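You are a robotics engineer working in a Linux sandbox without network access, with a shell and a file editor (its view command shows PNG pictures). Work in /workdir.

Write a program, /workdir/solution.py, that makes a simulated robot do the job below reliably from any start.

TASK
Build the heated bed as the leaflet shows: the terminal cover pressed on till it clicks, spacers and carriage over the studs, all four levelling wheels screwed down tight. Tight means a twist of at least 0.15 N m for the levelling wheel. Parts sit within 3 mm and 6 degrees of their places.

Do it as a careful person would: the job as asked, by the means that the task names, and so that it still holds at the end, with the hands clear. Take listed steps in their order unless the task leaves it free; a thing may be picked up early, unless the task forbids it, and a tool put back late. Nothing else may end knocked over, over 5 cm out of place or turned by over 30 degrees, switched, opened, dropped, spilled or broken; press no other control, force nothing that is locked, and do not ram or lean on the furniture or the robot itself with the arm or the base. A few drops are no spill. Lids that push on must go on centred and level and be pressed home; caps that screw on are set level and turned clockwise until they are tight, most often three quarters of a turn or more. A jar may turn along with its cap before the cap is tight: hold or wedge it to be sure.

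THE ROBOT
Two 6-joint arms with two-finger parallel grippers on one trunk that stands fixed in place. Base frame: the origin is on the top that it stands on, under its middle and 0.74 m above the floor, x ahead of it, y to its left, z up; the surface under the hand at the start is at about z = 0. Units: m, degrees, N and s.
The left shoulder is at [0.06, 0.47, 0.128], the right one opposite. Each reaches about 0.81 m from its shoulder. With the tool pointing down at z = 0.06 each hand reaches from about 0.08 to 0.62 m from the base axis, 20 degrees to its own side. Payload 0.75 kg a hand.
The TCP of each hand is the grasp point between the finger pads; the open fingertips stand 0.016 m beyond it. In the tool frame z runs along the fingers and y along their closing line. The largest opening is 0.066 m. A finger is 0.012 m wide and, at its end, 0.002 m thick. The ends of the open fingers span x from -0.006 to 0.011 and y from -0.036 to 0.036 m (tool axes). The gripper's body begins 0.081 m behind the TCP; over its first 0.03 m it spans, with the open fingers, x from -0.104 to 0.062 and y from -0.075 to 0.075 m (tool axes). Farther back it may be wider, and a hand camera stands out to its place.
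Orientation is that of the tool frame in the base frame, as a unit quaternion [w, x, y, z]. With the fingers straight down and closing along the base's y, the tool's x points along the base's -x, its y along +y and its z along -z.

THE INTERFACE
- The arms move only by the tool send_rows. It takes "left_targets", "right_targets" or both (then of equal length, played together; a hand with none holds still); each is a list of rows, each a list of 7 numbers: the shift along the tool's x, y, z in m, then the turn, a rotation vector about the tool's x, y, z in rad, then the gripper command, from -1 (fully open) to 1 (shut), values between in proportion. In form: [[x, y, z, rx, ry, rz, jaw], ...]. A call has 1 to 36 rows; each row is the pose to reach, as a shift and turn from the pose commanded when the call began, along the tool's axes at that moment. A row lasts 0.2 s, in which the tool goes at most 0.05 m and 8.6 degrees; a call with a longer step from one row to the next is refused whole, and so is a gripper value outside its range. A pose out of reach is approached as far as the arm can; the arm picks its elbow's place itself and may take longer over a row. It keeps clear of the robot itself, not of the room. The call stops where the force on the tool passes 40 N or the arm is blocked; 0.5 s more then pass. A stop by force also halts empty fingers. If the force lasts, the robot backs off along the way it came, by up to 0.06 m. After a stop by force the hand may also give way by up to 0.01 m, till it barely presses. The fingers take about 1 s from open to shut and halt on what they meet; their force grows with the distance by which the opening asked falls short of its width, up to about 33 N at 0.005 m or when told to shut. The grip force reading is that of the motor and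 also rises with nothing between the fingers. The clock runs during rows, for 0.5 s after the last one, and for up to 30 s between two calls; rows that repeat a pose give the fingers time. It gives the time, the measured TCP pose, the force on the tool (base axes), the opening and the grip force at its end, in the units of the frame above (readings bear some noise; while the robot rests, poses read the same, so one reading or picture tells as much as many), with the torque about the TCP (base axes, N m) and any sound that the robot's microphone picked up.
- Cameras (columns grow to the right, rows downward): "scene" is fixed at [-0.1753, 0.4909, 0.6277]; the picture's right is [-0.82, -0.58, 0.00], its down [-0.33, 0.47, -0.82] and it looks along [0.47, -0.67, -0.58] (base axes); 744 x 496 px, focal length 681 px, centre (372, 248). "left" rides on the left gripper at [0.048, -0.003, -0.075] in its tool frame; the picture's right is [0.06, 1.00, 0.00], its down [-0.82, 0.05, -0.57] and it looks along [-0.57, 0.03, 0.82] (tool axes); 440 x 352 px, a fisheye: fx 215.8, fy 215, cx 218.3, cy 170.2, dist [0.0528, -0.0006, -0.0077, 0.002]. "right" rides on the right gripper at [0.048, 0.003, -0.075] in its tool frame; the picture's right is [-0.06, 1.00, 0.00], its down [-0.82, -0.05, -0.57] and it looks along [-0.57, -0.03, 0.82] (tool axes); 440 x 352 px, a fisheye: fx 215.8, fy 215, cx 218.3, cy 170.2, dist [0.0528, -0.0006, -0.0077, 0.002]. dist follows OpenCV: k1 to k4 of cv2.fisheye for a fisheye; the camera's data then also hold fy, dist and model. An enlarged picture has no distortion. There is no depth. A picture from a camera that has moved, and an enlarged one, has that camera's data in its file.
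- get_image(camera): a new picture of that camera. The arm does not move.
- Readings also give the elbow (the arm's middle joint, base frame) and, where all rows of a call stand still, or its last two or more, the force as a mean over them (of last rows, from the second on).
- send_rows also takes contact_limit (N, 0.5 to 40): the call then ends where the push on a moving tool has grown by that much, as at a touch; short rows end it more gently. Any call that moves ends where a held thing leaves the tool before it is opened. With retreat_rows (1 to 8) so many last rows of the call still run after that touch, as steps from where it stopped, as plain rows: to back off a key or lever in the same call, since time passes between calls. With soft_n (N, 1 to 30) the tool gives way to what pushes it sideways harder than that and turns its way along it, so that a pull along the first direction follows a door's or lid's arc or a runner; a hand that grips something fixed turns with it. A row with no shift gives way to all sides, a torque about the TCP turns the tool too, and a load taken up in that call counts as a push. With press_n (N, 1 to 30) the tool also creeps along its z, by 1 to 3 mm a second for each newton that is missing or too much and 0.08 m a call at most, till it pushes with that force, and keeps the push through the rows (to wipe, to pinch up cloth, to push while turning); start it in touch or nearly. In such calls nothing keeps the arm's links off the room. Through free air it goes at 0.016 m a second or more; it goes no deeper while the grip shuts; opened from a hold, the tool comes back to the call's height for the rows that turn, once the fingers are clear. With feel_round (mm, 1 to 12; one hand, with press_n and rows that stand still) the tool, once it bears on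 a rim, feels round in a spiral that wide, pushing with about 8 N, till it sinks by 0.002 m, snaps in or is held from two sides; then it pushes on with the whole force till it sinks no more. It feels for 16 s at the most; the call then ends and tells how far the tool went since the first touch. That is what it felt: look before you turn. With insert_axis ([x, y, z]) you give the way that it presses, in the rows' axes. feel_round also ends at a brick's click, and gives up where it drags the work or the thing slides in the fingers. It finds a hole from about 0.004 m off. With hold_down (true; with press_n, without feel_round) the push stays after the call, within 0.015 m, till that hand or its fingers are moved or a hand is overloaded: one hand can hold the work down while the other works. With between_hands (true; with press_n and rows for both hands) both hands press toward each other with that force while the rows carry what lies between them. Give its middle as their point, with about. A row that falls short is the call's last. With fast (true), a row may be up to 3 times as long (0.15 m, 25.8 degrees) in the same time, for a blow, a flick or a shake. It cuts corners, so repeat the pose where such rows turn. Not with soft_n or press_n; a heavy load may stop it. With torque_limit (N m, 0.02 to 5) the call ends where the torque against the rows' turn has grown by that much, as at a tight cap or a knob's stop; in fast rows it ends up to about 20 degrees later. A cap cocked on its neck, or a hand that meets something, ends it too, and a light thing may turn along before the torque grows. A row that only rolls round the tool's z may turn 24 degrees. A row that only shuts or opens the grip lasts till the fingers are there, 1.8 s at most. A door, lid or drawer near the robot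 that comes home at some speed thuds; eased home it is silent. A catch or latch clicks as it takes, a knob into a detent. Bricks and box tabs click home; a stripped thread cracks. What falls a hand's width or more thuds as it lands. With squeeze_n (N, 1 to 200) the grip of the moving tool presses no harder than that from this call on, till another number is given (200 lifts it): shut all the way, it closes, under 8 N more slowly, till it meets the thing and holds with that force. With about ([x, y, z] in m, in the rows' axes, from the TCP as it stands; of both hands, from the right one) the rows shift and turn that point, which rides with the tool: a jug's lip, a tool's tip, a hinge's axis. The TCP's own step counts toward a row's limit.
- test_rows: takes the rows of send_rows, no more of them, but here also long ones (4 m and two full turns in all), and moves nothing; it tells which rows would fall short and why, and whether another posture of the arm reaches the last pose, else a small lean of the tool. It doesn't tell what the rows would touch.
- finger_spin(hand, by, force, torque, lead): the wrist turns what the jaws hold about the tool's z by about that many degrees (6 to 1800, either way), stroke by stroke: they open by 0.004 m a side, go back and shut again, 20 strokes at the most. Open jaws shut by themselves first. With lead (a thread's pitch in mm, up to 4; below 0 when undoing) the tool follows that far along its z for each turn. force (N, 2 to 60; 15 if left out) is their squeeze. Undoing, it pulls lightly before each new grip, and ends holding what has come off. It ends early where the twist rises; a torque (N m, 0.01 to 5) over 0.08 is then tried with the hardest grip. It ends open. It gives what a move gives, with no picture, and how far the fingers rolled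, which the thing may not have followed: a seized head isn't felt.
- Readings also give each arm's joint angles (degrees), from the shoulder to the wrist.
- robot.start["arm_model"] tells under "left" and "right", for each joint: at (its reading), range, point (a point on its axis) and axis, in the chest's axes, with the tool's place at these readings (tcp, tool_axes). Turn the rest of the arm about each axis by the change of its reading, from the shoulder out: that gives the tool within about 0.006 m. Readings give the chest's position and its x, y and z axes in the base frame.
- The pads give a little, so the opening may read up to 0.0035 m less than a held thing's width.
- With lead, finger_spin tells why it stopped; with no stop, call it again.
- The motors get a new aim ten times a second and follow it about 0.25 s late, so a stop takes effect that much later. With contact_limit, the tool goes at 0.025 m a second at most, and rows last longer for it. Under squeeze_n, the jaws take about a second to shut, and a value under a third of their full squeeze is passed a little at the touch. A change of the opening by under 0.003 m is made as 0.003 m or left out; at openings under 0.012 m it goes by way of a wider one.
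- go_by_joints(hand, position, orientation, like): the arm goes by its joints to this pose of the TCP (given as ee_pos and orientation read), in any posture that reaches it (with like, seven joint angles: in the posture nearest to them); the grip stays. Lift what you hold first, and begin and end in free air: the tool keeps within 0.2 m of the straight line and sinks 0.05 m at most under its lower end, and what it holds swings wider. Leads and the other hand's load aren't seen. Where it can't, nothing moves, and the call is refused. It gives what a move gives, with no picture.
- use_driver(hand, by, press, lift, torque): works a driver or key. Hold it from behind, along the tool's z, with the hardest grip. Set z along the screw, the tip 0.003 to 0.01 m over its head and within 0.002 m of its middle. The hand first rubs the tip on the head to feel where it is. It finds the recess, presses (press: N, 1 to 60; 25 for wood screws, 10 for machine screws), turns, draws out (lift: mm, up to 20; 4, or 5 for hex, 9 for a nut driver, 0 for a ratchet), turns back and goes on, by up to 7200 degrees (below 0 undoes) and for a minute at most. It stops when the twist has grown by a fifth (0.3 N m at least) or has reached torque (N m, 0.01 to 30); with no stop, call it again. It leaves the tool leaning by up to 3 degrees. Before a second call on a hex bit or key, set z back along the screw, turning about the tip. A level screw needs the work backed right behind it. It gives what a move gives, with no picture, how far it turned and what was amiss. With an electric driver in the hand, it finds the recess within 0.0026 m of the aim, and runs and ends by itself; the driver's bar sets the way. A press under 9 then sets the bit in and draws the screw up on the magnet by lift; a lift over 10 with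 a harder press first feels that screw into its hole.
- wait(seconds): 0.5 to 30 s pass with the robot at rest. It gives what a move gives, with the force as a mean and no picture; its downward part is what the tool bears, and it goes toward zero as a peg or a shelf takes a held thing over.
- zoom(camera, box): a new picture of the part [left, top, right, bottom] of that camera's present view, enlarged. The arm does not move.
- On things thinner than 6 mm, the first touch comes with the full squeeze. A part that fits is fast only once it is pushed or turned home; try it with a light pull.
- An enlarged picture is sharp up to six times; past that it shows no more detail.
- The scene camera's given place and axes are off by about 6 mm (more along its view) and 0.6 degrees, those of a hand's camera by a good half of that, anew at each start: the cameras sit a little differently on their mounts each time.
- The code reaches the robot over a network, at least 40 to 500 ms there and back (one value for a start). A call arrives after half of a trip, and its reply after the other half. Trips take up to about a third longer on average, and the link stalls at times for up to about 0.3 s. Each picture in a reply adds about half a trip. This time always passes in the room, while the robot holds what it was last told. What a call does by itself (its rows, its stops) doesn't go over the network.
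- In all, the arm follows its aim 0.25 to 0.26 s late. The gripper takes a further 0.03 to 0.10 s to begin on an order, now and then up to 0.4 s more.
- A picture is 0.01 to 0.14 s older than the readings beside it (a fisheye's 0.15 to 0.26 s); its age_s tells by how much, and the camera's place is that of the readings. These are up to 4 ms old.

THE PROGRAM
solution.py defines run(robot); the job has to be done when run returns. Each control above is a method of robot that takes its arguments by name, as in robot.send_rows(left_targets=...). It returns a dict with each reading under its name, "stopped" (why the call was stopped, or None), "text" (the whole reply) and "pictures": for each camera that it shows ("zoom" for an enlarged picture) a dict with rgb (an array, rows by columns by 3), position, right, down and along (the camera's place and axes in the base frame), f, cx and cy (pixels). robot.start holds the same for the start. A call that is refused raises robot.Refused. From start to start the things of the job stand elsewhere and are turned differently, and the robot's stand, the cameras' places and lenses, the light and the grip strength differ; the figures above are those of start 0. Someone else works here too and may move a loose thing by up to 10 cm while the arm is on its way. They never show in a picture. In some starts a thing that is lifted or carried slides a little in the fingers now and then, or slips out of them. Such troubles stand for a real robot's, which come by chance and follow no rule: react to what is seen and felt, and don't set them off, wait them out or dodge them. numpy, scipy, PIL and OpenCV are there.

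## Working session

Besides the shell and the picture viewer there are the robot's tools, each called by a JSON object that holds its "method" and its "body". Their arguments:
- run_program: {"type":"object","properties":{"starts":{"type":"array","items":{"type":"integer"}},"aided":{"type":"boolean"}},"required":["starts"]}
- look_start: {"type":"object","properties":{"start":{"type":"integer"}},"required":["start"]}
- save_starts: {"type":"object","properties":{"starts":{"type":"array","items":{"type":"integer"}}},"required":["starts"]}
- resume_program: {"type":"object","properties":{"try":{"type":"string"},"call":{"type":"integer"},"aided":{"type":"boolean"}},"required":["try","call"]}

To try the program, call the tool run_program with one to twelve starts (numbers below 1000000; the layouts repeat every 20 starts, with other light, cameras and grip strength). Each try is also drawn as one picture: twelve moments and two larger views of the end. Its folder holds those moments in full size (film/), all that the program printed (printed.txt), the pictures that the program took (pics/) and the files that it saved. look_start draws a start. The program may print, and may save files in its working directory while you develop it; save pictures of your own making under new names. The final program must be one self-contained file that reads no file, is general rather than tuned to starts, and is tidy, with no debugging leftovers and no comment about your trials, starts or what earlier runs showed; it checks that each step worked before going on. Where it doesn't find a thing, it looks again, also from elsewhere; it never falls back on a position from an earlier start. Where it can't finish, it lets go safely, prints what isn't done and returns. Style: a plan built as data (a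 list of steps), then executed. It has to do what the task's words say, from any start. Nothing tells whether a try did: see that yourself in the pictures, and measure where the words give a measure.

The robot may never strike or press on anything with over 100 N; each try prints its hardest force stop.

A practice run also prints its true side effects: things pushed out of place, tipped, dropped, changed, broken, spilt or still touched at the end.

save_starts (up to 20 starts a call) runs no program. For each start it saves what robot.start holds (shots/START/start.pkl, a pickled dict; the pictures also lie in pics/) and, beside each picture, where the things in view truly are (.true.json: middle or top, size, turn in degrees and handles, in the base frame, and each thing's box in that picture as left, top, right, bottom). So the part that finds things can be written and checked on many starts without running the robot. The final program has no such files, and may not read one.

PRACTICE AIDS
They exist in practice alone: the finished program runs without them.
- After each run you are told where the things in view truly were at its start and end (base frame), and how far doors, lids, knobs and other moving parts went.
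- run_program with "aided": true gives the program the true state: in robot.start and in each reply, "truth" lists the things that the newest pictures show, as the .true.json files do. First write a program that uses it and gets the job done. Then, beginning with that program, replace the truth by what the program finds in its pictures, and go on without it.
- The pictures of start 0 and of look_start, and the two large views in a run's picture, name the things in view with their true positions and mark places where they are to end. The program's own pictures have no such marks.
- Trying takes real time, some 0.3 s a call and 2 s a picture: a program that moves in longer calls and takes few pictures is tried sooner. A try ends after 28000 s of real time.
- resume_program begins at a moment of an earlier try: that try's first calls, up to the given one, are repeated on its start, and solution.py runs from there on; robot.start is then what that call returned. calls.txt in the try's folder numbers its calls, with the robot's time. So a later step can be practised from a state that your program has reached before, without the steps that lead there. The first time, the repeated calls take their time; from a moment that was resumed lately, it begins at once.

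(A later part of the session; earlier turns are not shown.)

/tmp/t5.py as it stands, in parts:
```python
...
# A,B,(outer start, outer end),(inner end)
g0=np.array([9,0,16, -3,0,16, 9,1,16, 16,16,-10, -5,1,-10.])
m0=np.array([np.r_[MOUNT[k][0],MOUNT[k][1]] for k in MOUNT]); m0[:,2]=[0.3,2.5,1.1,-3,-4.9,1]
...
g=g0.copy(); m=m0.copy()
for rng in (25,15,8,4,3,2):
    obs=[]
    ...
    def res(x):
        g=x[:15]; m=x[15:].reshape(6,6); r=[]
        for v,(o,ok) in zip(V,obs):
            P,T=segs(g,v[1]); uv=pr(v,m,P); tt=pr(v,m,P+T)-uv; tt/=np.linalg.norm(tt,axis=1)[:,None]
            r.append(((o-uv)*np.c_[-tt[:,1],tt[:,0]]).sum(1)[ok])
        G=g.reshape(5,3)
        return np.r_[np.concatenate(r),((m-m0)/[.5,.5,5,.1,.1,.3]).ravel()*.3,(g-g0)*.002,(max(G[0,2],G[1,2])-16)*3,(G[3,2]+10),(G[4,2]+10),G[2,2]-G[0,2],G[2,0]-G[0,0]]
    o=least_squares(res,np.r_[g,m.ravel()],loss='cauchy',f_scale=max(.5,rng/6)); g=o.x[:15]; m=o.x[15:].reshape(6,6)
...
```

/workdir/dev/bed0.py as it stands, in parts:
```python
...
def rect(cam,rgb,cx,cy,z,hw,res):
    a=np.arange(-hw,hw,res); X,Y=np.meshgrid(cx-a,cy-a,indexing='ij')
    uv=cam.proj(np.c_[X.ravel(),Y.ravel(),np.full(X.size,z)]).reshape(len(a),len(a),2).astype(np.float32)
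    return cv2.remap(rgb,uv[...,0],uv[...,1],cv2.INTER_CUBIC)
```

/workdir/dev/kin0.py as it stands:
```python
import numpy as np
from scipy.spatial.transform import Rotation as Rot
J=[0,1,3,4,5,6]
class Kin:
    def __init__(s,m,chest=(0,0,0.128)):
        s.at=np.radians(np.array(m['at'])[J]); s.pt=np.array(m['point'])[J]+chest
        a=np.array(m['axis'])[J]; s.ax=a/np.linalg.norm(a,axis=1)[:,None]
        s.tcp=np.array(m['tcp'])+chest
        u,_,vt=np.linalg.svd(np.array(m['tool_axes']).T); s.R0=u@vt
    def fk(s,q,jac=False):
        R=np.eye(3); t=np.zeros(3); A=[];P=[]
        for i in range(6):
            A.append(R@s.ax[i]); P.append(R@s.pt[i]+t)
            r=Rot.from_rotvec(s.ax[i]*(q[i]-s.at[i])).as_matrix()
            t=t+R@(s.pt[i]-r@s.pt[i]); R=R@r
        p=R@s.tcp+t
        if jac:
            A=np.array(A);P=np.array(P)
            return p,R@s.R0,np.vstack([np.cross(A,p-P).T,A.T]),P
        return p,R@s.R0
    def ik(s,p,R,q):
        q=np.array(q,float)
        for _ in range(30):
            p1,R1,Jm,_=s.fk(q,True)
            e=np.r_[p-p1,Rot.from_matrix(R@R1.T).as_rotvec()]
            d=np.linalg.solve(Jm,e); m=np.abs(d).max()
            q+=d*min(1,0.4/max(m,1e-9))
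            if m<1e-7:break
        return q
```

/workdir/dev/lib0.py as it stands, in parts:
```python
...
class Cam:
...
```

View /tmp/a.png

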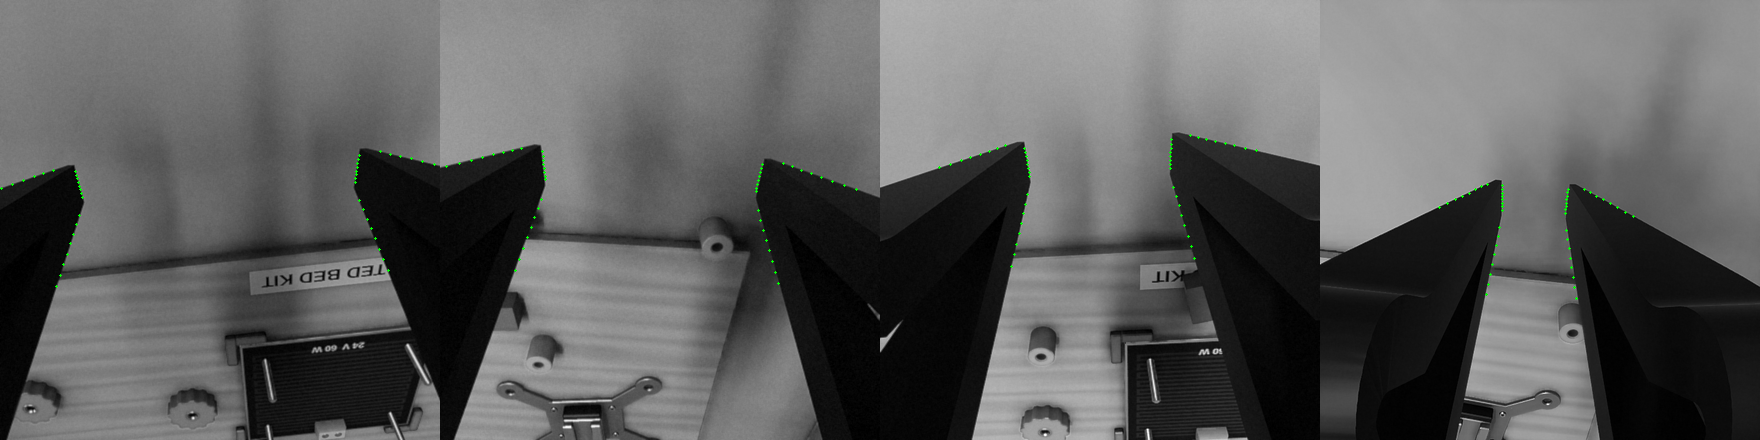

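```bash
cd /workdir; sed -i 's/-5,1,-10\.\])/-6,0,-10.])/; s/for rng in (25,15,8,4,3,2)/for rng in (25,25,15,15,8,8,4,3,2)/; s/(max(G\[0,2\],G\[1,2\])-16)\*3/(G[4,1]-0)*(3 if rng>8 else 0),(max(G[0,2],G[1,2])-16)*3/' /tmp/t5.py; python3 /tmp/t5.py | tail -19 | head -13; cat > /tmp/t6.py <<'E'
import sys,pickle,json; sys.path.insert(0,'/workdir/dev')
from bed0 import *
import collections
S=collections.defaultdict(list)
for s in range(20):
  st=pickle.load(open(f'shots/{s}/start.pkl','rb'))
  for h in ('left','right'):
    im=st['pictures'][h]['rgb'].astype(float)
    for t in json.load(open(f'shots/{s}/pics/000_{h}.true.json'))['things']:
        if t['name'] not in('silicone spacer','levelling wheel','terminal cover','bed kit board'): continue
        l,tp,r,b=t['box']; c=im[max(tp,0):b,max(l,0):r].reshape(-1,3)
        c=c[c.max(1)>45]
        if len(c)<30: continue
        R,G,B=c.T; key=(G-np.maximum(R,B))/G if 'cover' in t['name'] else (R-G)/(R+G)
        if 'board' in t['name']:
            c=c[(R-B)/(R+B)>.2]; S['wood'].append(np.median(c,0)); 
            g=im[im.max(2)>90]; g=g[(g.max(1)-g.min(1))/g.max(1)<.22]; S['grey'].append(np.median(g,0))
        else: S[t['name']].append(np.median(c[key>=np.quantile(key,.7)],0))
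for k,v in S.items():
    v=np.array(v); R,G,B=v.T; q=[0,.05,.25,.5,.75,.95,1]
    print(k,len(v)); print('  (R-G)/(R+G)',np.quantile((R-G)/(R+G),q).round(2),' (G-B)/R',np.quantile((G-B)/R,q).round(2),' grn',np.quantile((G-np.maximum(R,B))/G,q).round(2),'max',np.quantile(v.max(1),[0,.5,1]))
E
python3 /tmp/t6.py
```

```text
3 0.24974520288397342
2 0.2595795779707367
[[  8.89  -0.13  16.  ]
 [ -0.92  -0.2   15.91]
 [  8.89   1.59  16.  ]
 [ 14.35  12.55 -10.  ]
 [-10.21   2.39 -10.  ]]
[[ 0.88 -0.94 -0.41 -0.08 -0.16  0.01]
 [-0.78  0.41  1.46 -0.02 -0.14 -0.19]
 [-5.44 -0.86 -0.09  0.16  0.09 -0.08]
 [ 8.96 -0.97 -4.34 -0.2   0.18  0.09]
 [ 5.06 -1.32 -3.67 -0.01 -0.37  0.22]
 [ 2.06 -0.85 -1.2   0.15  0.41  0.21]]Traceback (most recent call last):
  File "/tmp/t6.py", line 11, in <module>
    l,tp,r,b=t['box']; c=im[max(tp,0):b,max(l,0):r].reshape(-1,3)
             ~^^^^^^^
KeyError: 'box'
```

```bash
cd /workdir; ls; ls dev runs; cat dev/lib0.py
```

```text
dev
pics
runs
shots
solution.py
start0
dev:
__pycache__
bed0.py
kin0.py
lib0.py

runs:
002_start3
003_start19
004_start19
004_start2
005_start19
005_start2
006_start1
006_start4
006_start7
007_start1
007_start4
007_start7
import numpy as np, time, os, sys, json, pickle, cv2
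from scipy.spatial.transform import Rotation as Rot
np.set_printoptions(precision=4, suppress=True, linewidth=200)
def q2R(q): return Rot.from_quat([q[1],q[2],q[3],q[0]]).as_matrix()
DOWN=np.diag([-1.,1,-1])
def Rz(a): return Rot.from_euler('z',a,degrees=True).as_matrix()
def Ry(a): return Rot.from_euler('y',a,degrees=True).as_matrix()
def Rx(a): return Rot.from_euler('x',a,degrees=True).as_matrix()
class Bot:
    def __init__(s,robot):
        s.r=robot; s.last=robot.start; s.jaw={'left':-1,'right':-1}; s.log=[]; s.n=0
        s.cmd={h:s.pose(h) for h in ('left','right')}
    def pose(s,h): return np.array(s.last[h+'_ee_pos']), q2R(s.last[h+'_orientation'])
    def call(s,name,**kw):
        r=getattr(s.r,name)(**kw); s.n+=1
        if 'clock' in r and 'left_ee_pos' in r: s.last=r
        s.log.append((s.n,name,kw,{k:v for k,v in r.items() if k!='pictures'},{h:s.cmd[h] for h in s.cmd}))
        return r
    def go(s,h,p,R=None,jaw=None,step=0.03,hold=0,**kw):
        p0,R0=s.cmd[h]
        if R is None: R=R0
        if jaw is not None: s.jaw[h]=jaw
        d=R0.T@(np.array(p)-p0); w=Rot.from_matrix(R0.T@R).as_rotvec()
        n=int(max(1,np.ceil(np.linalg.norm(d)/step),np.ceil(np.linalg.norm(w)/0.14)))
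        rows=[list(d*(i+1)/n)+list(w*(i+1)/n)+[s.jaw[h]] for i in range(n)]
        rows+= [rows[-1]]*hold
        s.cmd[h]=(np.array(p,float),R)
        return s.call('send_rows',**{h+'_targets':rows},**kw)
    def zoom_dir(s,h,uv,half):
        return s.call('zoom',camera=h,box=[int(uv[0]-half),int(uv[1]-half),int(uv[0]+half),int(uv[1]+half)])
    def save(s): pickle.dump(s.log,open('log.pkl','wb'))
from kin0 import *
def rows_from(b,h,poses,**kw):
    p0,R0=b.cmd[h]
    rows=[list(R0.T@(p-p0))+list(Rot.from_matrix(R0.T@R).as_rotvec())+[b.jaw[h]] for p,R in poses]
    b.cmd[h]=poses[-1]
    return b.call('send_rows',**{h+'_targets':rows},**kw)
def qread(b,h): return np.radians(np.array(b.last[h+'_joint angles'])[J])
def dither(b,h,K,amps,db):
    qc=K.ik(*b.cmd[h],qread(b,h))
    return rows_from(b,h,[K.fk(qc+a*np.radians(db)) for a in amps]+[b.cmd[h]])
class Cam:
    def __init__(s,d):
        s.d=d; s.p=np.array(d['position'],float)
        u,_,vt=np.linalg.svd(np.array([d['right'],d['down'],d['along']],float).T); s.R=u@vt
        s.f=d['f']; s.fy=d.get('fy',d['f']); s.c=np.array([d['cx'],d['cy']]); s.k=d.get('dist')
    def pix(s,X):
        X=np.atleast_2d(X)
        if s.k is None: xy=X[:,:2]/X[:,2:3]
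        else:
            r=np.hypot(X[:,0],X[:,1]); th=np.arctan2(r,X[:,2]); k=s.k
            td=th*(1+k[0]*th**2+k[1]*th**4+k[2]*th**6+k[3]*th**8)
            xy=X[:,:2]*(td/np.maximum(r,1e-12))[:,None]
        return xy*[s.f,s.fy]+s.c
    def proj(s,P): return s.pix((np.atleast_2d(P)-s.p)@s.R)
def mount(robot,h):
    c=Cam(robot.start['pictures'][h]); p=np.array(robot.start[h+'_ee_pos']); R=q2R(robot.start[h+'_orientation'])
    return R.T@(c.p-p), R.T@c.R
def zoom_at(b,h,P,margin=15):
    t,Rm=mount(b.r,h); p,R=b.pose(h); c=Cam(b.r.start['pictures'][h]); c.p=p+R@t; c.R=R@Rm
    uv=c.proj(P); lo=np.maximum(uv.min(0)-margin,0); hi=np.minimum(uv.max(0)+margin,[440,352])
    return b.call('zoom',camera=h,box=[int(lo[0]),int(lo[1]),int(hi[0]),int(hi[1])])
```

```bash
cd /workdir; cat dev/kin0.py; cat dev/bed0.py; cat /tmp/t5.py
```

```text
import numpy as np
from scipy.spatial.transform import Rotation as Rot
J=[0,1,3,4,5,6]
class Kin:
    def __init__(s,m,chest=(0,0,0.128)):
        s.at=np.radians(np.array(m['at'])[J]); s.pt=np.array(m['point'])[J]+chest
        a=np.array(m['axis'])[J]; s.ax=a/np.linalg.norm(a,axis=1)[:,None]
        s.tcp=np.array(m['tcp'])+chest
        u,_,vt=np.linalg.svd(np.array(m['tool_axes']).T); s.R0=u@vt
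    def fk(s,q,jac=False):
        R=np.eye(3); t=np.zeros(3); A=[];P=[]
        for i in range(6):
            A.append(R@s.ax[i]); P.append(R@s.pt[i]+t)
            r=Rot.from_rotvec(s.ax[i]*(q[i]-s.at[i])).as_matrix()
            t=t+R@(s.pt[i]-r@s.pt[i]); R=R@r
        p=R@s.tcp+t
        if jac:
            A=np.array(A);P=np.array(P)
            return p,R@s.R0,np.vstack([np.cross(A,p-P).T,A.T]),P
        return p,R@s.R0
    def ik(s,p,R,q):
        q=np.array(q,float)
        for _ in range(30):
            p1,R1,Jm,_=s.fk(q,True)
            e=np.r_[p-p1,Rot.from_matrix(R@R1.T).as_rotvec()]
            d=np.linalg.solve(Jm,e); m=np.abs(d).max()
            q+=d*min(1,0.4/max(m,1e-9))
            if m<1e-7:break
        return q
from lib0 import *
from scipy.ndimage import map_coordinates, gaussian_filter1d
ZB=0.013; HX,HY=0.056,0.063
def samp(img,uv): return map_coordinates(img,[uv[...,1],uv[...,0]],order=1,cval=np.nan)
def rim_pts(n=40,hx=HX,hy=HY):
    P=[];N=[];S=[]
    s=np.linspace(-.95,.95,n)
    for k,(nx,ny) in enumerate(((1,0),(-1,0),(0,1),(0,-1))):
        for a in s:
            P.append([nx*hx+abs(ny)*a*hx,ny*hy+abs(nx)*a*hy,ZB]);N.append([nx,ny,0]);S.append((k,a))
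    return np.array(P),np.array(N,float),np.array(S)
def solve(cam,P,uv,nrm,sig=(0.02,0.1),its=6,pix=0.3):
    p0,R0=cam.p0,cam.R0
    x=np.r_[cam.p-p0,Rot.from_matrix(cam.R@R0.T).as_rotvec()]
    def res(x):
        cam.p=p0+x[:3]; cam.R=Rot.from_rotvec(x[3:]).as_matrix()@R0
        return ((cam.proj(P)-uv)*nrm).sum(1)
    W=np.diag(np.r_[[sig[0]**-2]*3,[sig[1]**-2]*3])
    for it in range(its):
        r=res(x); Jm=np.array([(res(x+1e-6*e)-r)/1e-6 for e in np.eye(6)]).T
        sc=max(pix,1.5*np.median(abs(r))); w=1/(1+(r/sc)**2)**2/sc**2
        H=Jm.T@(Jm*w[:,None])+W
        x=x-np.linalg.solve(H,Jm.T@(w*r)+W@x)
    return res(x),H
def fit_bed(pic,centre,off=0.0,hx=HX,hy=HY):
    cam=Cam(pic); cam.c=cam.c+off; cam.p0,cam.R0=cam.p.copy(),cam.R.copy()
    g=pic['rgb'].min(2).astype(float)
    P,N,S=rim_pts(hx=hx,hy=hy); P=P+[centre[0],centre[1],0]
    for rng in (0.022,0.008):
        t=np.arange(-rng-.004,rng+.004,0.00025)
        pr=samp(g,cam.proj((P[:,None]+N[:,None]*t[:,None]).reshape(-1,3)).reshape(len(P),-1,2))
        sm=gaussian_filter1d(pr,1.5,axis=1)
        rid=np.nan_to_num(np.minimum(np.roll(sm,-4,1)-np.maximum(np.roll(sm,6,1),np.roll(sm,12,1))*1.5,np.roll(sm,-4,1)-np.roll(sm,-18,1))); rid=np.clip(rid,0,30); rid[:,:12]=0; rid[:,-18:]=0
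        Q=[];UV=[];NR=[]
        for k in range(4):
            m=np.where(S[:,0]==k)[0]; best=(0,)
            for sl in np.arange(-36,37):
                sh=np.round(sl*S[m,1]).astype(int)
                sc=sum(np.roll(rid[i],-j) for i,j in zip(m,sh))
                if sc.max()>best[0]: best=(sc.max(),sh+sc.argmax())
            if best[0]<150: continue
            j=np.clip(best[1],0,len(t)-1); ok=rid[m,j]>5
            X=P[m]+N[m]*t[j][:,None]; Q+=list(P[m][ok]); UV+=list(cam.proj(X)[ok])
            T=cam.proj(X+np.cross(N[m],[0,0,1e-4]))-cam.proj(X); T/=np.linalg.norm(T,axis=1)[:,None]; NR+=list(np.c_[-T[:,1],T[:,0]][ok])
        solve(cam,np.array(Q),np.array(UV),np.array(NR),pix=3,its=10)
    for rng in (3,2,2):
        uv=cam.proj(P); T=cam.proj(P+np.cross(N,[0,0,1e-4]))-uv; T/=np.linalg.norm(T,axis=1)[:,None]; n=np.c_[-T[:,1],T[:,0]]
        n*=np.sign(((cam.proj(P+N*1e-4)-uv)*n).sum(1))[:,None]
        t=np.arange(-rng-1,rng+1.01,.25)
        pr=np.mean([samp(g,uv[:,None]+n[:,None]*t[:,None]+T[:,None]*a) for a in(-2,-1,0,1,2)],0)
        d=np.nan_to_num(gaussian_filter1d(pr,2,axis=1,order=1))[:,4:-4]; tt=t[4:-4]
        j=d.argmax(1); ok=(j>0)&(j<d.shape[1]-1)&(d.max(1)>3); j=np.clip(j,1,d.shape[1]-2); i=np.arange(len(j))
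        a,b,c=d[i,j-1],d[i,j],d[i,j+1]; o=tt[j]+.25*.5*(a-c)/np.minimum(a-2*b+c,-1e-9)
        r,H=solve(cam,P[ok],(uv+n*o[:,None])[ok],n[ok])
    cam.obs=(P[ok]-[centre[0],centre[1],0],(uv+n*o[:,None])[ok],n[ok],S[ok,0],r); cam.H=H
    return cam
def rect(cam,rgb,cx,cy,z,hw,res):
    a=np.arange(-hw,hw,res); X,Y=np.meshgrid(cx-a,cy-a,indexing='ij')
    uv=cam.proj(np.c_[X.ravel(),Y.ravel(),np.full(X.size,z)]).reshape(len(a),len(a),2).astype(np.float32)
    return cv2.remap(rgb,uv[...,0],uv[...,1],cv2.INTER_CUBIC)
import sys,pickle; sys.path.insert(0,'/workdir/dev')
from bed0 import *
from scipy.optimize import least_squares
MOUNT={(1,'right'):([1.1,-.4,-2.1],[-.04,-.09,.02]),(1,'left'):([-.8,.9,-.1],[-.04,-.15,-.02]),(4,'right'):([-5.5,-.9,-1.4],[.19,.15,0]),(4,'left'):([8.6,-.4,-5.7],[-.14,.15,-.03]),(7,'right'):([5.1,-1.4,-5.7],[0,-.36,.03]),(7,'left'):([2.2,-.5,-3.1],[.16,.28,0])}
gaps=[.066,.0495,.033,.0165]
V=[]
for k,(s,h) in enumerate(MOUNT):
    st,D=pickle.load(open(f'runs/007_start{s}/data.pkl','rb'))
    c0=Cam(st['pictures'][h]); p=np.array(st[h+'_ee_pos']);R=q2R(st[h+'_orientation']); t=R.T@(c0.p-p);Rm=R.T@c0.R
    print(s,h,t*1e3,np.degrees(Rot.from_matrix(Rm).as_rotvec()))
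    for g,d in zip(gaps,[d for d in D if d['h']==h and d['tag']=='finger']):
        c=Cam(d['pic']); c.c=c.c-.5; V.append((k,g,c,t,Rm,d['pic']['rgb'].max(2).astype(float)))
# A,B,(outer start, outer end),(inner end)
g0=np.array([9,0,16, -3,0,16, 9,1,16, 16,16,-10, -6,0,-10.])
m0=np.array([np.r_[MOUNT[k][0],MOUNT[k][1]] for k in MOUNT]); m0[:,2]=[0.3,2.5,1.1,-3,-4.9,1]
def segs(g,gap):
    A,B,C,Dd,E=g.reshape(5,3)*1e-3; P=[];T=[]
    for sg in (-1,1):
        for a,b,n in ((A,B,0),(Dd,C,1),(B,E,2)):
            for f in np.linspace(.15,.85,8):
                P.append((a+(b-a)*f+[0,gap/2,0])*[1,sg,1]); T.append((b-a)*[1,sg,1]*1e-3)
    return np.array(P),np.array(T)
def pr(v,m,P):
    k,gap,c,t,Rm,im=v
    return c.pix((P-t-m[k,:3]*1e-3)@(Rot.from_rotvec(np.radians(m[k,3:])).as_matrix()@Rm))
g=g0.copy(); m=m0.copy()
for rng in (25,25,15,15,8,8,4,3,2):
    obs=[]
    for v in V:
        P,T=segs(g,v[1]); uv=pr(v,m,P); tt=pr(v,m,P+T)-uv; tt/=np.linalg.norm(tt,axis=1)[:,None]; n=np.c_[-tt[:,1],tt[:,0]]; n[:24]*=-1
        t=np.arange(-rng,rng+.1,.25); prof=samp(v[5],uv[:,None]+n[:,None]*t[:,None]); d=np.nan_to_num(gaussian_filter1d(prof,3,axis=1,order=1))
        if v is V[0] and rng==25: print('sign',np.sign(d[np.arange(48),abs(d).argmax(1)]))
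        d=abs(d); j=d.argmax(1); obs.append((uv+n*t[j][:,None],(d.max(1)>3)&(j>0)&(j<len(t)-1)))
    def res(x):
        g=x[:15]; m=x[15:].reshape(6,6); r=[]
        for v,(o,ok) in zip(V,obs):
            P,T=segs(g,v[1]); uv=pr(v,m,P); tt=pr(v,m,P+T)-uv; tt/=np.linalg.norm(tt,axis=1)[:,None]
            r.append(((o-uv)*np.c_[-tt[:,1],tt[:,0]]).sum(1)[ok])
        G=g.reshape(5,3)
        return np.r_[np.concatenate(r),((m-m0)/[.5,.5,5,.1,.1,.3]).ravel()*.3,(g-g0)*.002,(G[4,1]-0)*(3 if rng>8 else 0),(max(G[0,2],G[1,2])-16)*3,(G[3,2]+10),(G[4,2]+10),G[2,2]-G[0,2],G[2,0]-G[0,0]]
    o=least_squares(res,np.r_[g,m.ravel()],loss='cauchy',f_scale=max(.5,rng/6)); g=o.x[:15]; m=o.x[15:].reshape(6,6)
    print(rng,np.median(abs(o.fun)))
print(g.reshape(5,3).round(2)); print(m.round(2)); print((m-m0).round(2))
ims=[]
for v in V[::5]:
    im=cv2.cvtColor(v[5].astype(np.uint8),cv2.COLOR_GRAY2BGR)
    for u in pr(v,m,segs(g,v[1])[0]): cv2.circle(im,tuple(int(round(a)) for a in u),1,(0,255,0),-1)
    ims.append(im)
cv2.imwrite('/tmp/a.png',np.hstack(ims[:4]))
```

View /workdir/start0/pics/000_scene.png

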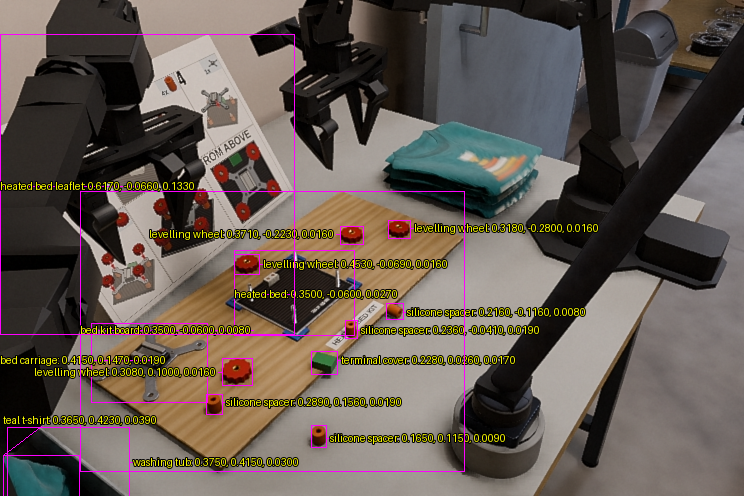

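```bash
cd /workdir; cat shots/0/pics/000_scene.true.json | head -c 3500; echo; ls runs/003_start19/pics | head -50; python -c "
import pickle
s=pickle.load(open('shots/0/start.pkl','rb'))
print(s.keys()); print(s['arm_model']); print(s['text'][:3000])
print({k:v for k,v in s['pictures']['left'].items() if k!='rgb'})
"
```

```text
{"time_s": 0.0, "things": [{"name": "silicone spacer", "centre": [0.289, 0.156, 0.019], "size": [0.016, 0.016, 0.018], "yaw": 175.0, "tilt": 0, "foot_top_z": [0.01, 0.028], "box": [206, 394, 222, 414]}, {"name": "silicone spacer", "centre": [0.236, -0.041, 0.019], "size": [0.016, 0.016, 0.018], "yaw": 98.0, "tilt": 0, "foot_top_z": [0.01, 0.028], "box": [345, 320, 357, 338]}, {"name": "silicone spacer", "centre": [0.216, -0.116, 0.008], "size": [0.016, 0.016, 0.018], "yaw": 90.0, "tilt": 90, "foot_top_z": [-0.003, 0.019], "box": [386, 303, 403, 319]}, {"name": "silicone spacer", "centre": [0.165, 0.115, 0.009], "size": [0.016, 0.016, 0.018], "yaw": 124.0, "tilt": 0, "foot_top_z": [0.0, 0.018], "box": [311, 425, 326, 447]}, {"name": "bed carriage", "centre": [0.415, 0.147, 0.019], "size": [0.115, 0.099, 0.017], "yaw": -79.0, "tilt": 0, "foot_top_z": [0.01, 0.027], "box": [91, 323, 207, 402]}, {"name": "terminal cover", "centre": [0.228, 0.026, 0.017], "size": [0.028, 0.018, 0.013], "yaw": -166.0, "tilt": 0, "foot_top_z": [0.01, 0.023], "box": [311, 351, 337, 374]}, {"name": "levelling wheel", "centre": [0.453, -0.069, 0.016], "size": [0.036, 0.036, 0.011], "yaw": -115.0, "tilt": 0, "foot_top_z": [0.01, 0.021], "box": [234, 254, 259, 274]}, {"name": "levelling wheel", "centre": [0.318, -0.28, 0.016], "size": [0.036, 0.036, 0.011], "yaw": -67.0, "tilt": 0, "foot_top_z": [0.01, 0.021], "box": [388, 220, 410, 238]}, {"name": "levelling wheel", "centre":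 [0.308, 0.1, 0.016], "size": [0.036, 0.036, 0.011], "yaw": 156.0, "tilt": 0, "foot_top_z": [0.01, 0.021], "box": [222, 358, 252, 385]}, {"name": "levelling wheel", "centre": [0.371, -0.223, 0.016], "size": [0.036, 0.036, 0.011], "yaw": 82.0, "tilt": 0, "foot_top_z": [0.01, 0.021], "box": [340, 226, 363, 244]}, {"name": "heated bed", "centre": [0.35, -0.06, 0.027], "size": [0.13, 0.116, 0.034], "yaw": -90.0, "tilt": 0, "foot_top_z": [0.01, 0.044], "box": [234, 250, 354, 335]}, {"name": "bed kit board", "centre": [0.35, -0.06, 0.008], "size": [0.54, 0.25, 0.015], "yaw": -90.0, "tilt": 0, "foot_top_z": [0.0, 0.015], "box": [80, 191, 464, 471]}, {"name": "teal t-shirt", "centre": [0.365, 0.423, 0.039], "corners": [[0.298, 0.315, 0.008], [0.465, 0.395, 0.01], [0.432, 0.518, 0.014], [0.28, 0.462, 0.014]], "top_z": 0.132, "own_corners": [[0.361, 0.343, 0.006], [0.342, 0.419, 0.005], [0.464, 0.44, 0.005], [0.292, 0.363, 0.007]], "lies_open": 0.17, "neck": [0.418, 0.514, 0.005], "box": [3, 455, 79, 496]}, {"name": "washing tub", "centre": [0.375, 0.415, 0.03], "size": [0.288, 0.218, 0.06], "yaw": 0.0, "tilt": 0, "foot_top_z": [0.0, 0.06], "box": [7, 427, 129, 496]}, {"name": "heated bed leaflet", "centre": [0.617, -0.066, 0.133], "size": [0.42, 0.193, 0.265], "yaw": -83.0, "tilt": 0, "foot_top_z": [0.0, 0.265], "box": [0, 34, 294, 334]}]}
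000_left.json
000_left.png
000_right.json
000_right.png
000_scene.json
000_scene.png
089_right.json
089_right.png
090_zoom.json
090_zoom.png
091_zoom.json
091_zoom.png
093_right.json
093_right.png
094_zoom.json
094_zoom.png
099_left.json
099_left.png
100_zoom.json
100_zoom.png
103_left.json
103_left.png
104_zoom.json
104_zoom.png
109_zoom.json
109_zoom.png
dict_keys(['stopped', 'text', 'clock', 'left_ee_pos', 'left_orientation', 'left_wrist_force', 'left_torque', 'left_finger_gap', 'left_gripper_force', 'left_joint angles', 'left_elbow', 'right_ee_pos', 'right_orientation', 'right_wrist_force', 'right_torque', 'right_finger_gap', 'right_gripper_force', 'right_joint angles', 'right_elbow', 'chest position', 'chest axes', 'pictures', 'arm_model'])
{'left': {'at': [49.83, 5.34, 0.0, 75.21, 0.06, 100.7, 49.52], 'range': [[-175.0, 175.0], [-104.0, 70.0], [0.0, 0.0], [2.0, 178.0], [-175.0, 175.0], [-105.0, 126.0], [-175.0, 175.0]], 'point': [[0.06, 0.47, -0.048], [0.06, 0.47, 0.0], [0.06, 0.47, 0.0], [0.1163, 0.4034, 0.2932], [0.2435, 0.2526, 0.326], [0.3071, 0.1772, 0.3425], [0.3056, 0.1789, 0.2377]], 'axis': [[0.0, 0.0, -1.0], [0.7641, 0.645, 0.0], [0.0, 0.0, 0.0], [0.7641, 0.645, 0.0], [-0.6363, 0.7538, -0.1642], [0.7643, 0.6449, -0.001], [0.0148, -0.016, 0.9998]], 'slides': [False, False, False, False, False, False, False], 'tcp': [0.3043, 0.1804, 0.1428], 'tool_axes': [[-0.9999, 0.0048, 0.0141], [0.005, 0.9999, 0.0159], [-0.014, 0.016, -0.9998]]}, 'right': {'at': [60.76, 18.39, 0.0, 58.97, 0.09, 103.88, 60.3], 'range': [[-175.0, 175.0], [-104.0, 70.0], [0.0, 0.0], [2.0, 178.0], [-175.0, 175.0], [-105.0, 126.0], [-175.0, 175.0]], 'point': [[0.06, -0.47, -0.048], [0.06, -0.47, 0.0], [0.06, -0.47, 0.0], [0.1338, -0.3381, 0.2659], [0.2291, -0.1678, 0.3097], [0.2768, -0.0827,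 0.3316], [0.2756, -0.0846, 0.2269]], 'axis': [[0.0, 0.0, 1.0], [-0.8726, 0.4884, 0.0], [0.0, 0.0, 0.0], [-0.8726, 0.4884, 0.0], [0.4766, 0.8514, 0.2189], [-0.8728, 0.4881, 0.0016], [-0.0119, -0.0182, -0.9998]], 'slides': [False, False, False, False, False, False, False], 'tcp': [0.2745, -0.0863, 0.1319], 'tool_axes': [[-0.9999, -0.0076, 0.0113], [-0.0078, 0.9998, -0.0181], [-0.0112, -0.0182, -0.9998]]}}
clock: 0.0
left_ee_pos: [0.3042, 0.1802, 0.2709]
left_orientation: [-0.007, 0.003, 1.0, 0.008]
left_wrist_force: [-0.5, -0.4, 0.0]
left_torque: [0.02, 0.03, 0.0]
left_finger_gap: 0.0659
left_gripper_force: 0.0
left_joint angles: [49.8, 5.3, 0.0, 75.2, 0.1, 100.7, 49.5]
left_elbow: [0.1158, 0.403, 0.421]
right_ee_pos: [0.2745, -0.0864, 0.2598]
right_orientation: [-0.005, -0.003, 1.0, -0.009]
right_wrist_force: [-0.3, -0.6, 0.4]
right_torque: [-0.02, 0.04, -0.01]
right_finger_gap: 0.0659
right_gripper_force: 0.0
right_joint angles: [60.8, 18.4, 0.0, 59.0, 0.1, 103.9, 60.3]
right_elbow: [0.134, -0.338, 0.3941]
chest position: [-0.0, 0.0001, 0.128]
chest axes: [[1.0, -0.0004, 0.0], [0.0004, 1.0, 0.0], [0.0, 0.0, 1.0]]
{'position': array([0.2569, 0.1757, 0.3455]), 'right': array([-0.0555,  0.9983,  0.0164]), 'down': array([0.8244, 0.0366, 0.5648]), 'along': array([ 0.5632,  0.0449, -0.825 ]), 'f': 215.8, 'cx': 218.3, 'cy': 170.2, 'fy': 215.0, 'dist': array([ 0.0528, -0.0006, -0.0077,  0.002 ]), 'model': 'fisheye', 'age_s': 0.213}
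```

```bash
cd /workdir; cat > /tmp/t7.py <<'E'
import sys,pickle; sys.path.insert(0,'/workdir/dev')
from bed0 import *
ims=[]
for s in (1,4):
    st,D=pickle.load(open(f'runs/007_start{s}/data.pkl','rb'))
    ims.append(np.hstack([d['pic']['rgb'] for d in D if d['tag']=='car'][:4]))
cv2.imwrite('/tmp/a.png',np.vstack(ims)[...,::-1])
E
python /tmp/t7.py; cat solution.py
```

```text
import sys; sys.path.insert(0,'/workdir/dev')
from lib0 import *
def run(robot):
    b=Bot(robot); D=[]
    T=robot.start['truth']
    def keep(h,tag,r,key='zoom'): D.append(dict(h=h,tag=tag,pic=r['pictures'][key],last={k:v for k,v in b.last.items() if k!='pictures'}))
    try:
      for h,o,sg in (('right','left',1),('left','right',-1)):
        b.go(o,[0.28,sg*0.36,0.25],DOWN)
        b.go(h,[0.13,-sg*0.14,0.12],DOWN)
        for j in (-1,-0.5,0,0.5,1):
            b.go(h,b.cmd[h][0],jaw=j,hold=4); print(h,j,b.last[h+'_finger_gap'],b.last[h+'_gripper_force'])
            keep(h,'finger',b.call('zoom',camera=h,box=[120,90,320,230]))
            if j in(0.5,): keep(h,'fish',b.call('get_image',camera=h),h)
        b.go(h,b.cmd[h][0],jaw=-1,hold=4)
      # left looks at the right hand
      b.go('left',[0.22,0.17,0.12],DOWN); b.go('right',[0.36,-0.13,0.08],DOWN)
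      b.go('left',[0.33,0.17,0.15],Rz(-90)@Ry(-45)@DOWN); print(b.last['stopped'],b.last['left_ee_pos'])
      keep('left','hand',b.call('zoom',camera='left',box=[100,0,340,200]))
      b.go('right',[0.36,-0.13,0.08],Rz(90)@DOWN)
      keep('left','hand',b.call('zoom',camera='left',box=[100,0,340,200]))
      c=Cam(robot.start['pictures']['scene']); uv=c.proj(np.array([.36,-.13,.17]))[0]
      keep('scene','hand',b.call('zoom',camera='scene',box=[int(max(0,uv[0]-150)),int(max(0,uv[1]-100)),int(uv[0]+150),int(uv[1]+100)]))
      b.go('right',[0.28,-0.36,0.25],DOWN); b.go('left',[0.3,0.15,0.15],DOWN)
      car=np.array([t for t in T if t['name']=='bed carriage'][0]['centre'])
      box=lambda c,r:np.array([c+[a*r,bb*r,0] for a in(-1,1) for bb in(-1,1)])
      for yaw,pit,off,z in ((-50,0,[0.02,-0.02,0],.1),(-90,0,[0,-0.02,0],.1),(0,0,[0.02,0,0],.1),(-50,-25,[-.03,.03,0],.07),(-130,-25,[.03,.03,0],.07),(-50,25,[.05,-.05,0],.1)):
          b.go('left',np.r_[car[:2],z]+off,Rz(yaw)@Ry(pit)@DOWN,hold=1); keep('left','car',zoom_at(b,'left',box(car,.05)))
      b.go('left',[0.28,0.36,0.25],DOWN)
      w=np.array(min([t for t in T if t['name']=='levelling wheel'],key=lambda t:t['centre'][0])['centre'])
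      b.go('right',w+[0,0,.15],DOWN)
      for pit,off in ((0,[.048,0,.05]),(0,[0,0,.04]),(-25,[-.02,0,.04])):
          b.go('right',w+off,Ry(pit)@DOWN,hold=1); keep('right','wheel',zoom_at(b,'right',box(w,.02),20))
    finally: b.save(); pickle.dump((robot.start,D),open('data.pkl','wb'))
```

View /tmp/a.png

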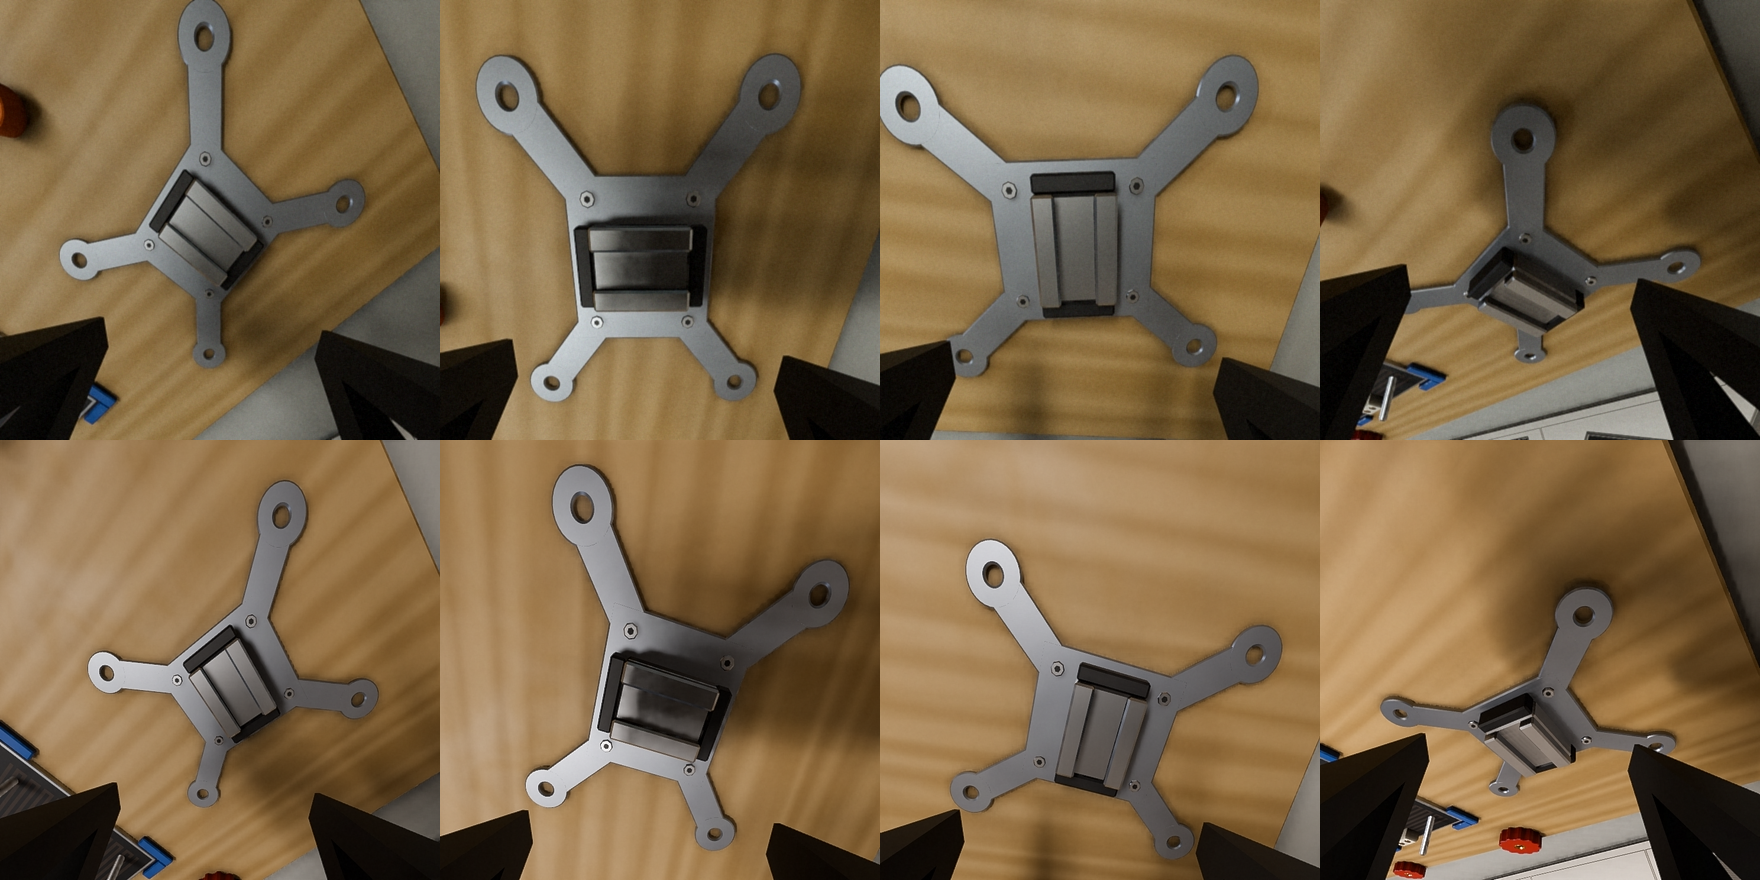

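```bash
cd /workdir; cat > /tmp/t8.py <<'E'
import sys,pickle; sys.path.insert(0,'/workdir/dev')
from bed0 import *
from scipy.optimize import least_squares
st,D=pickle.load(open(f'runs/007_start4/data.pkl','rb'))
V=[d['pic'] for d in D if d['tag']=='car']
holes={1:[(142,67),(381,154),(274,394),(106,348)],2:[(113,133),(375,213),(293,402),(90,352)],0:[(282,75),(360,259),(203,353),(106,232)]}
out=[]
for k in (1,2,0):
    c=Cam(V[k]); c.c=c.c-.5
    uv=np.array(holes[k],float); best=None
    for P in ([(48,40),(48,-40),(-48,-40),(-48,40)],[(48,-40),(-48,-40),(-48,40),(48,40)]):
        P=np.c_[np.array(P)*1e-3,np.zeros(4)]
        K=np.array([[c.f,0,c.c[0]],[0,c.f,c.c[1]],[0,0,1]])
        ok,rv,tv=cv2.solvePnP(P,uv,K,None,flags=cv2.SOLVEPNP_IPPE); rv,tv=cv2.solvePnPRefineLM(P,uv,K,None,rv,tv)
        e=np.abs(cv2.projectPoints(P,rv,tv,K,None)[0][:,0]-uv).max()
        if best is None or e<best[0]: best=(e,rv,tv)
    e,rv,tv=best; R=cv2.Rodrigues(rv)[0]; c.R=R.T; c.p=-R.T@tv[:,0]; print(e,c.p)
    out.append(rect(c,V[k]['rgb'],0,0,0,.064,.0002)); out.append(rect(c,V[k]['rgb'],0,0,0.014,.032,.0001))
for im in out:
    for a in range(20,640,50):
        im[a,::4]=(0,255,0); im[::4,a]=(0,255,0)
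cv2.imwrite('/tmp/a.png',np.vstack([np.hstack(out[0::2]),np.hstack(out[1::2])])[...,::-1])
E
python /tmp/t8.py
```

```text
0.5891568609981164 [0.0386 0.0067 0.1613]
0.7919285169430736 [ 0.0099 -0.0336  0.1645]
0.783002296291329 [0.0181 0.0253 0.1694]
```

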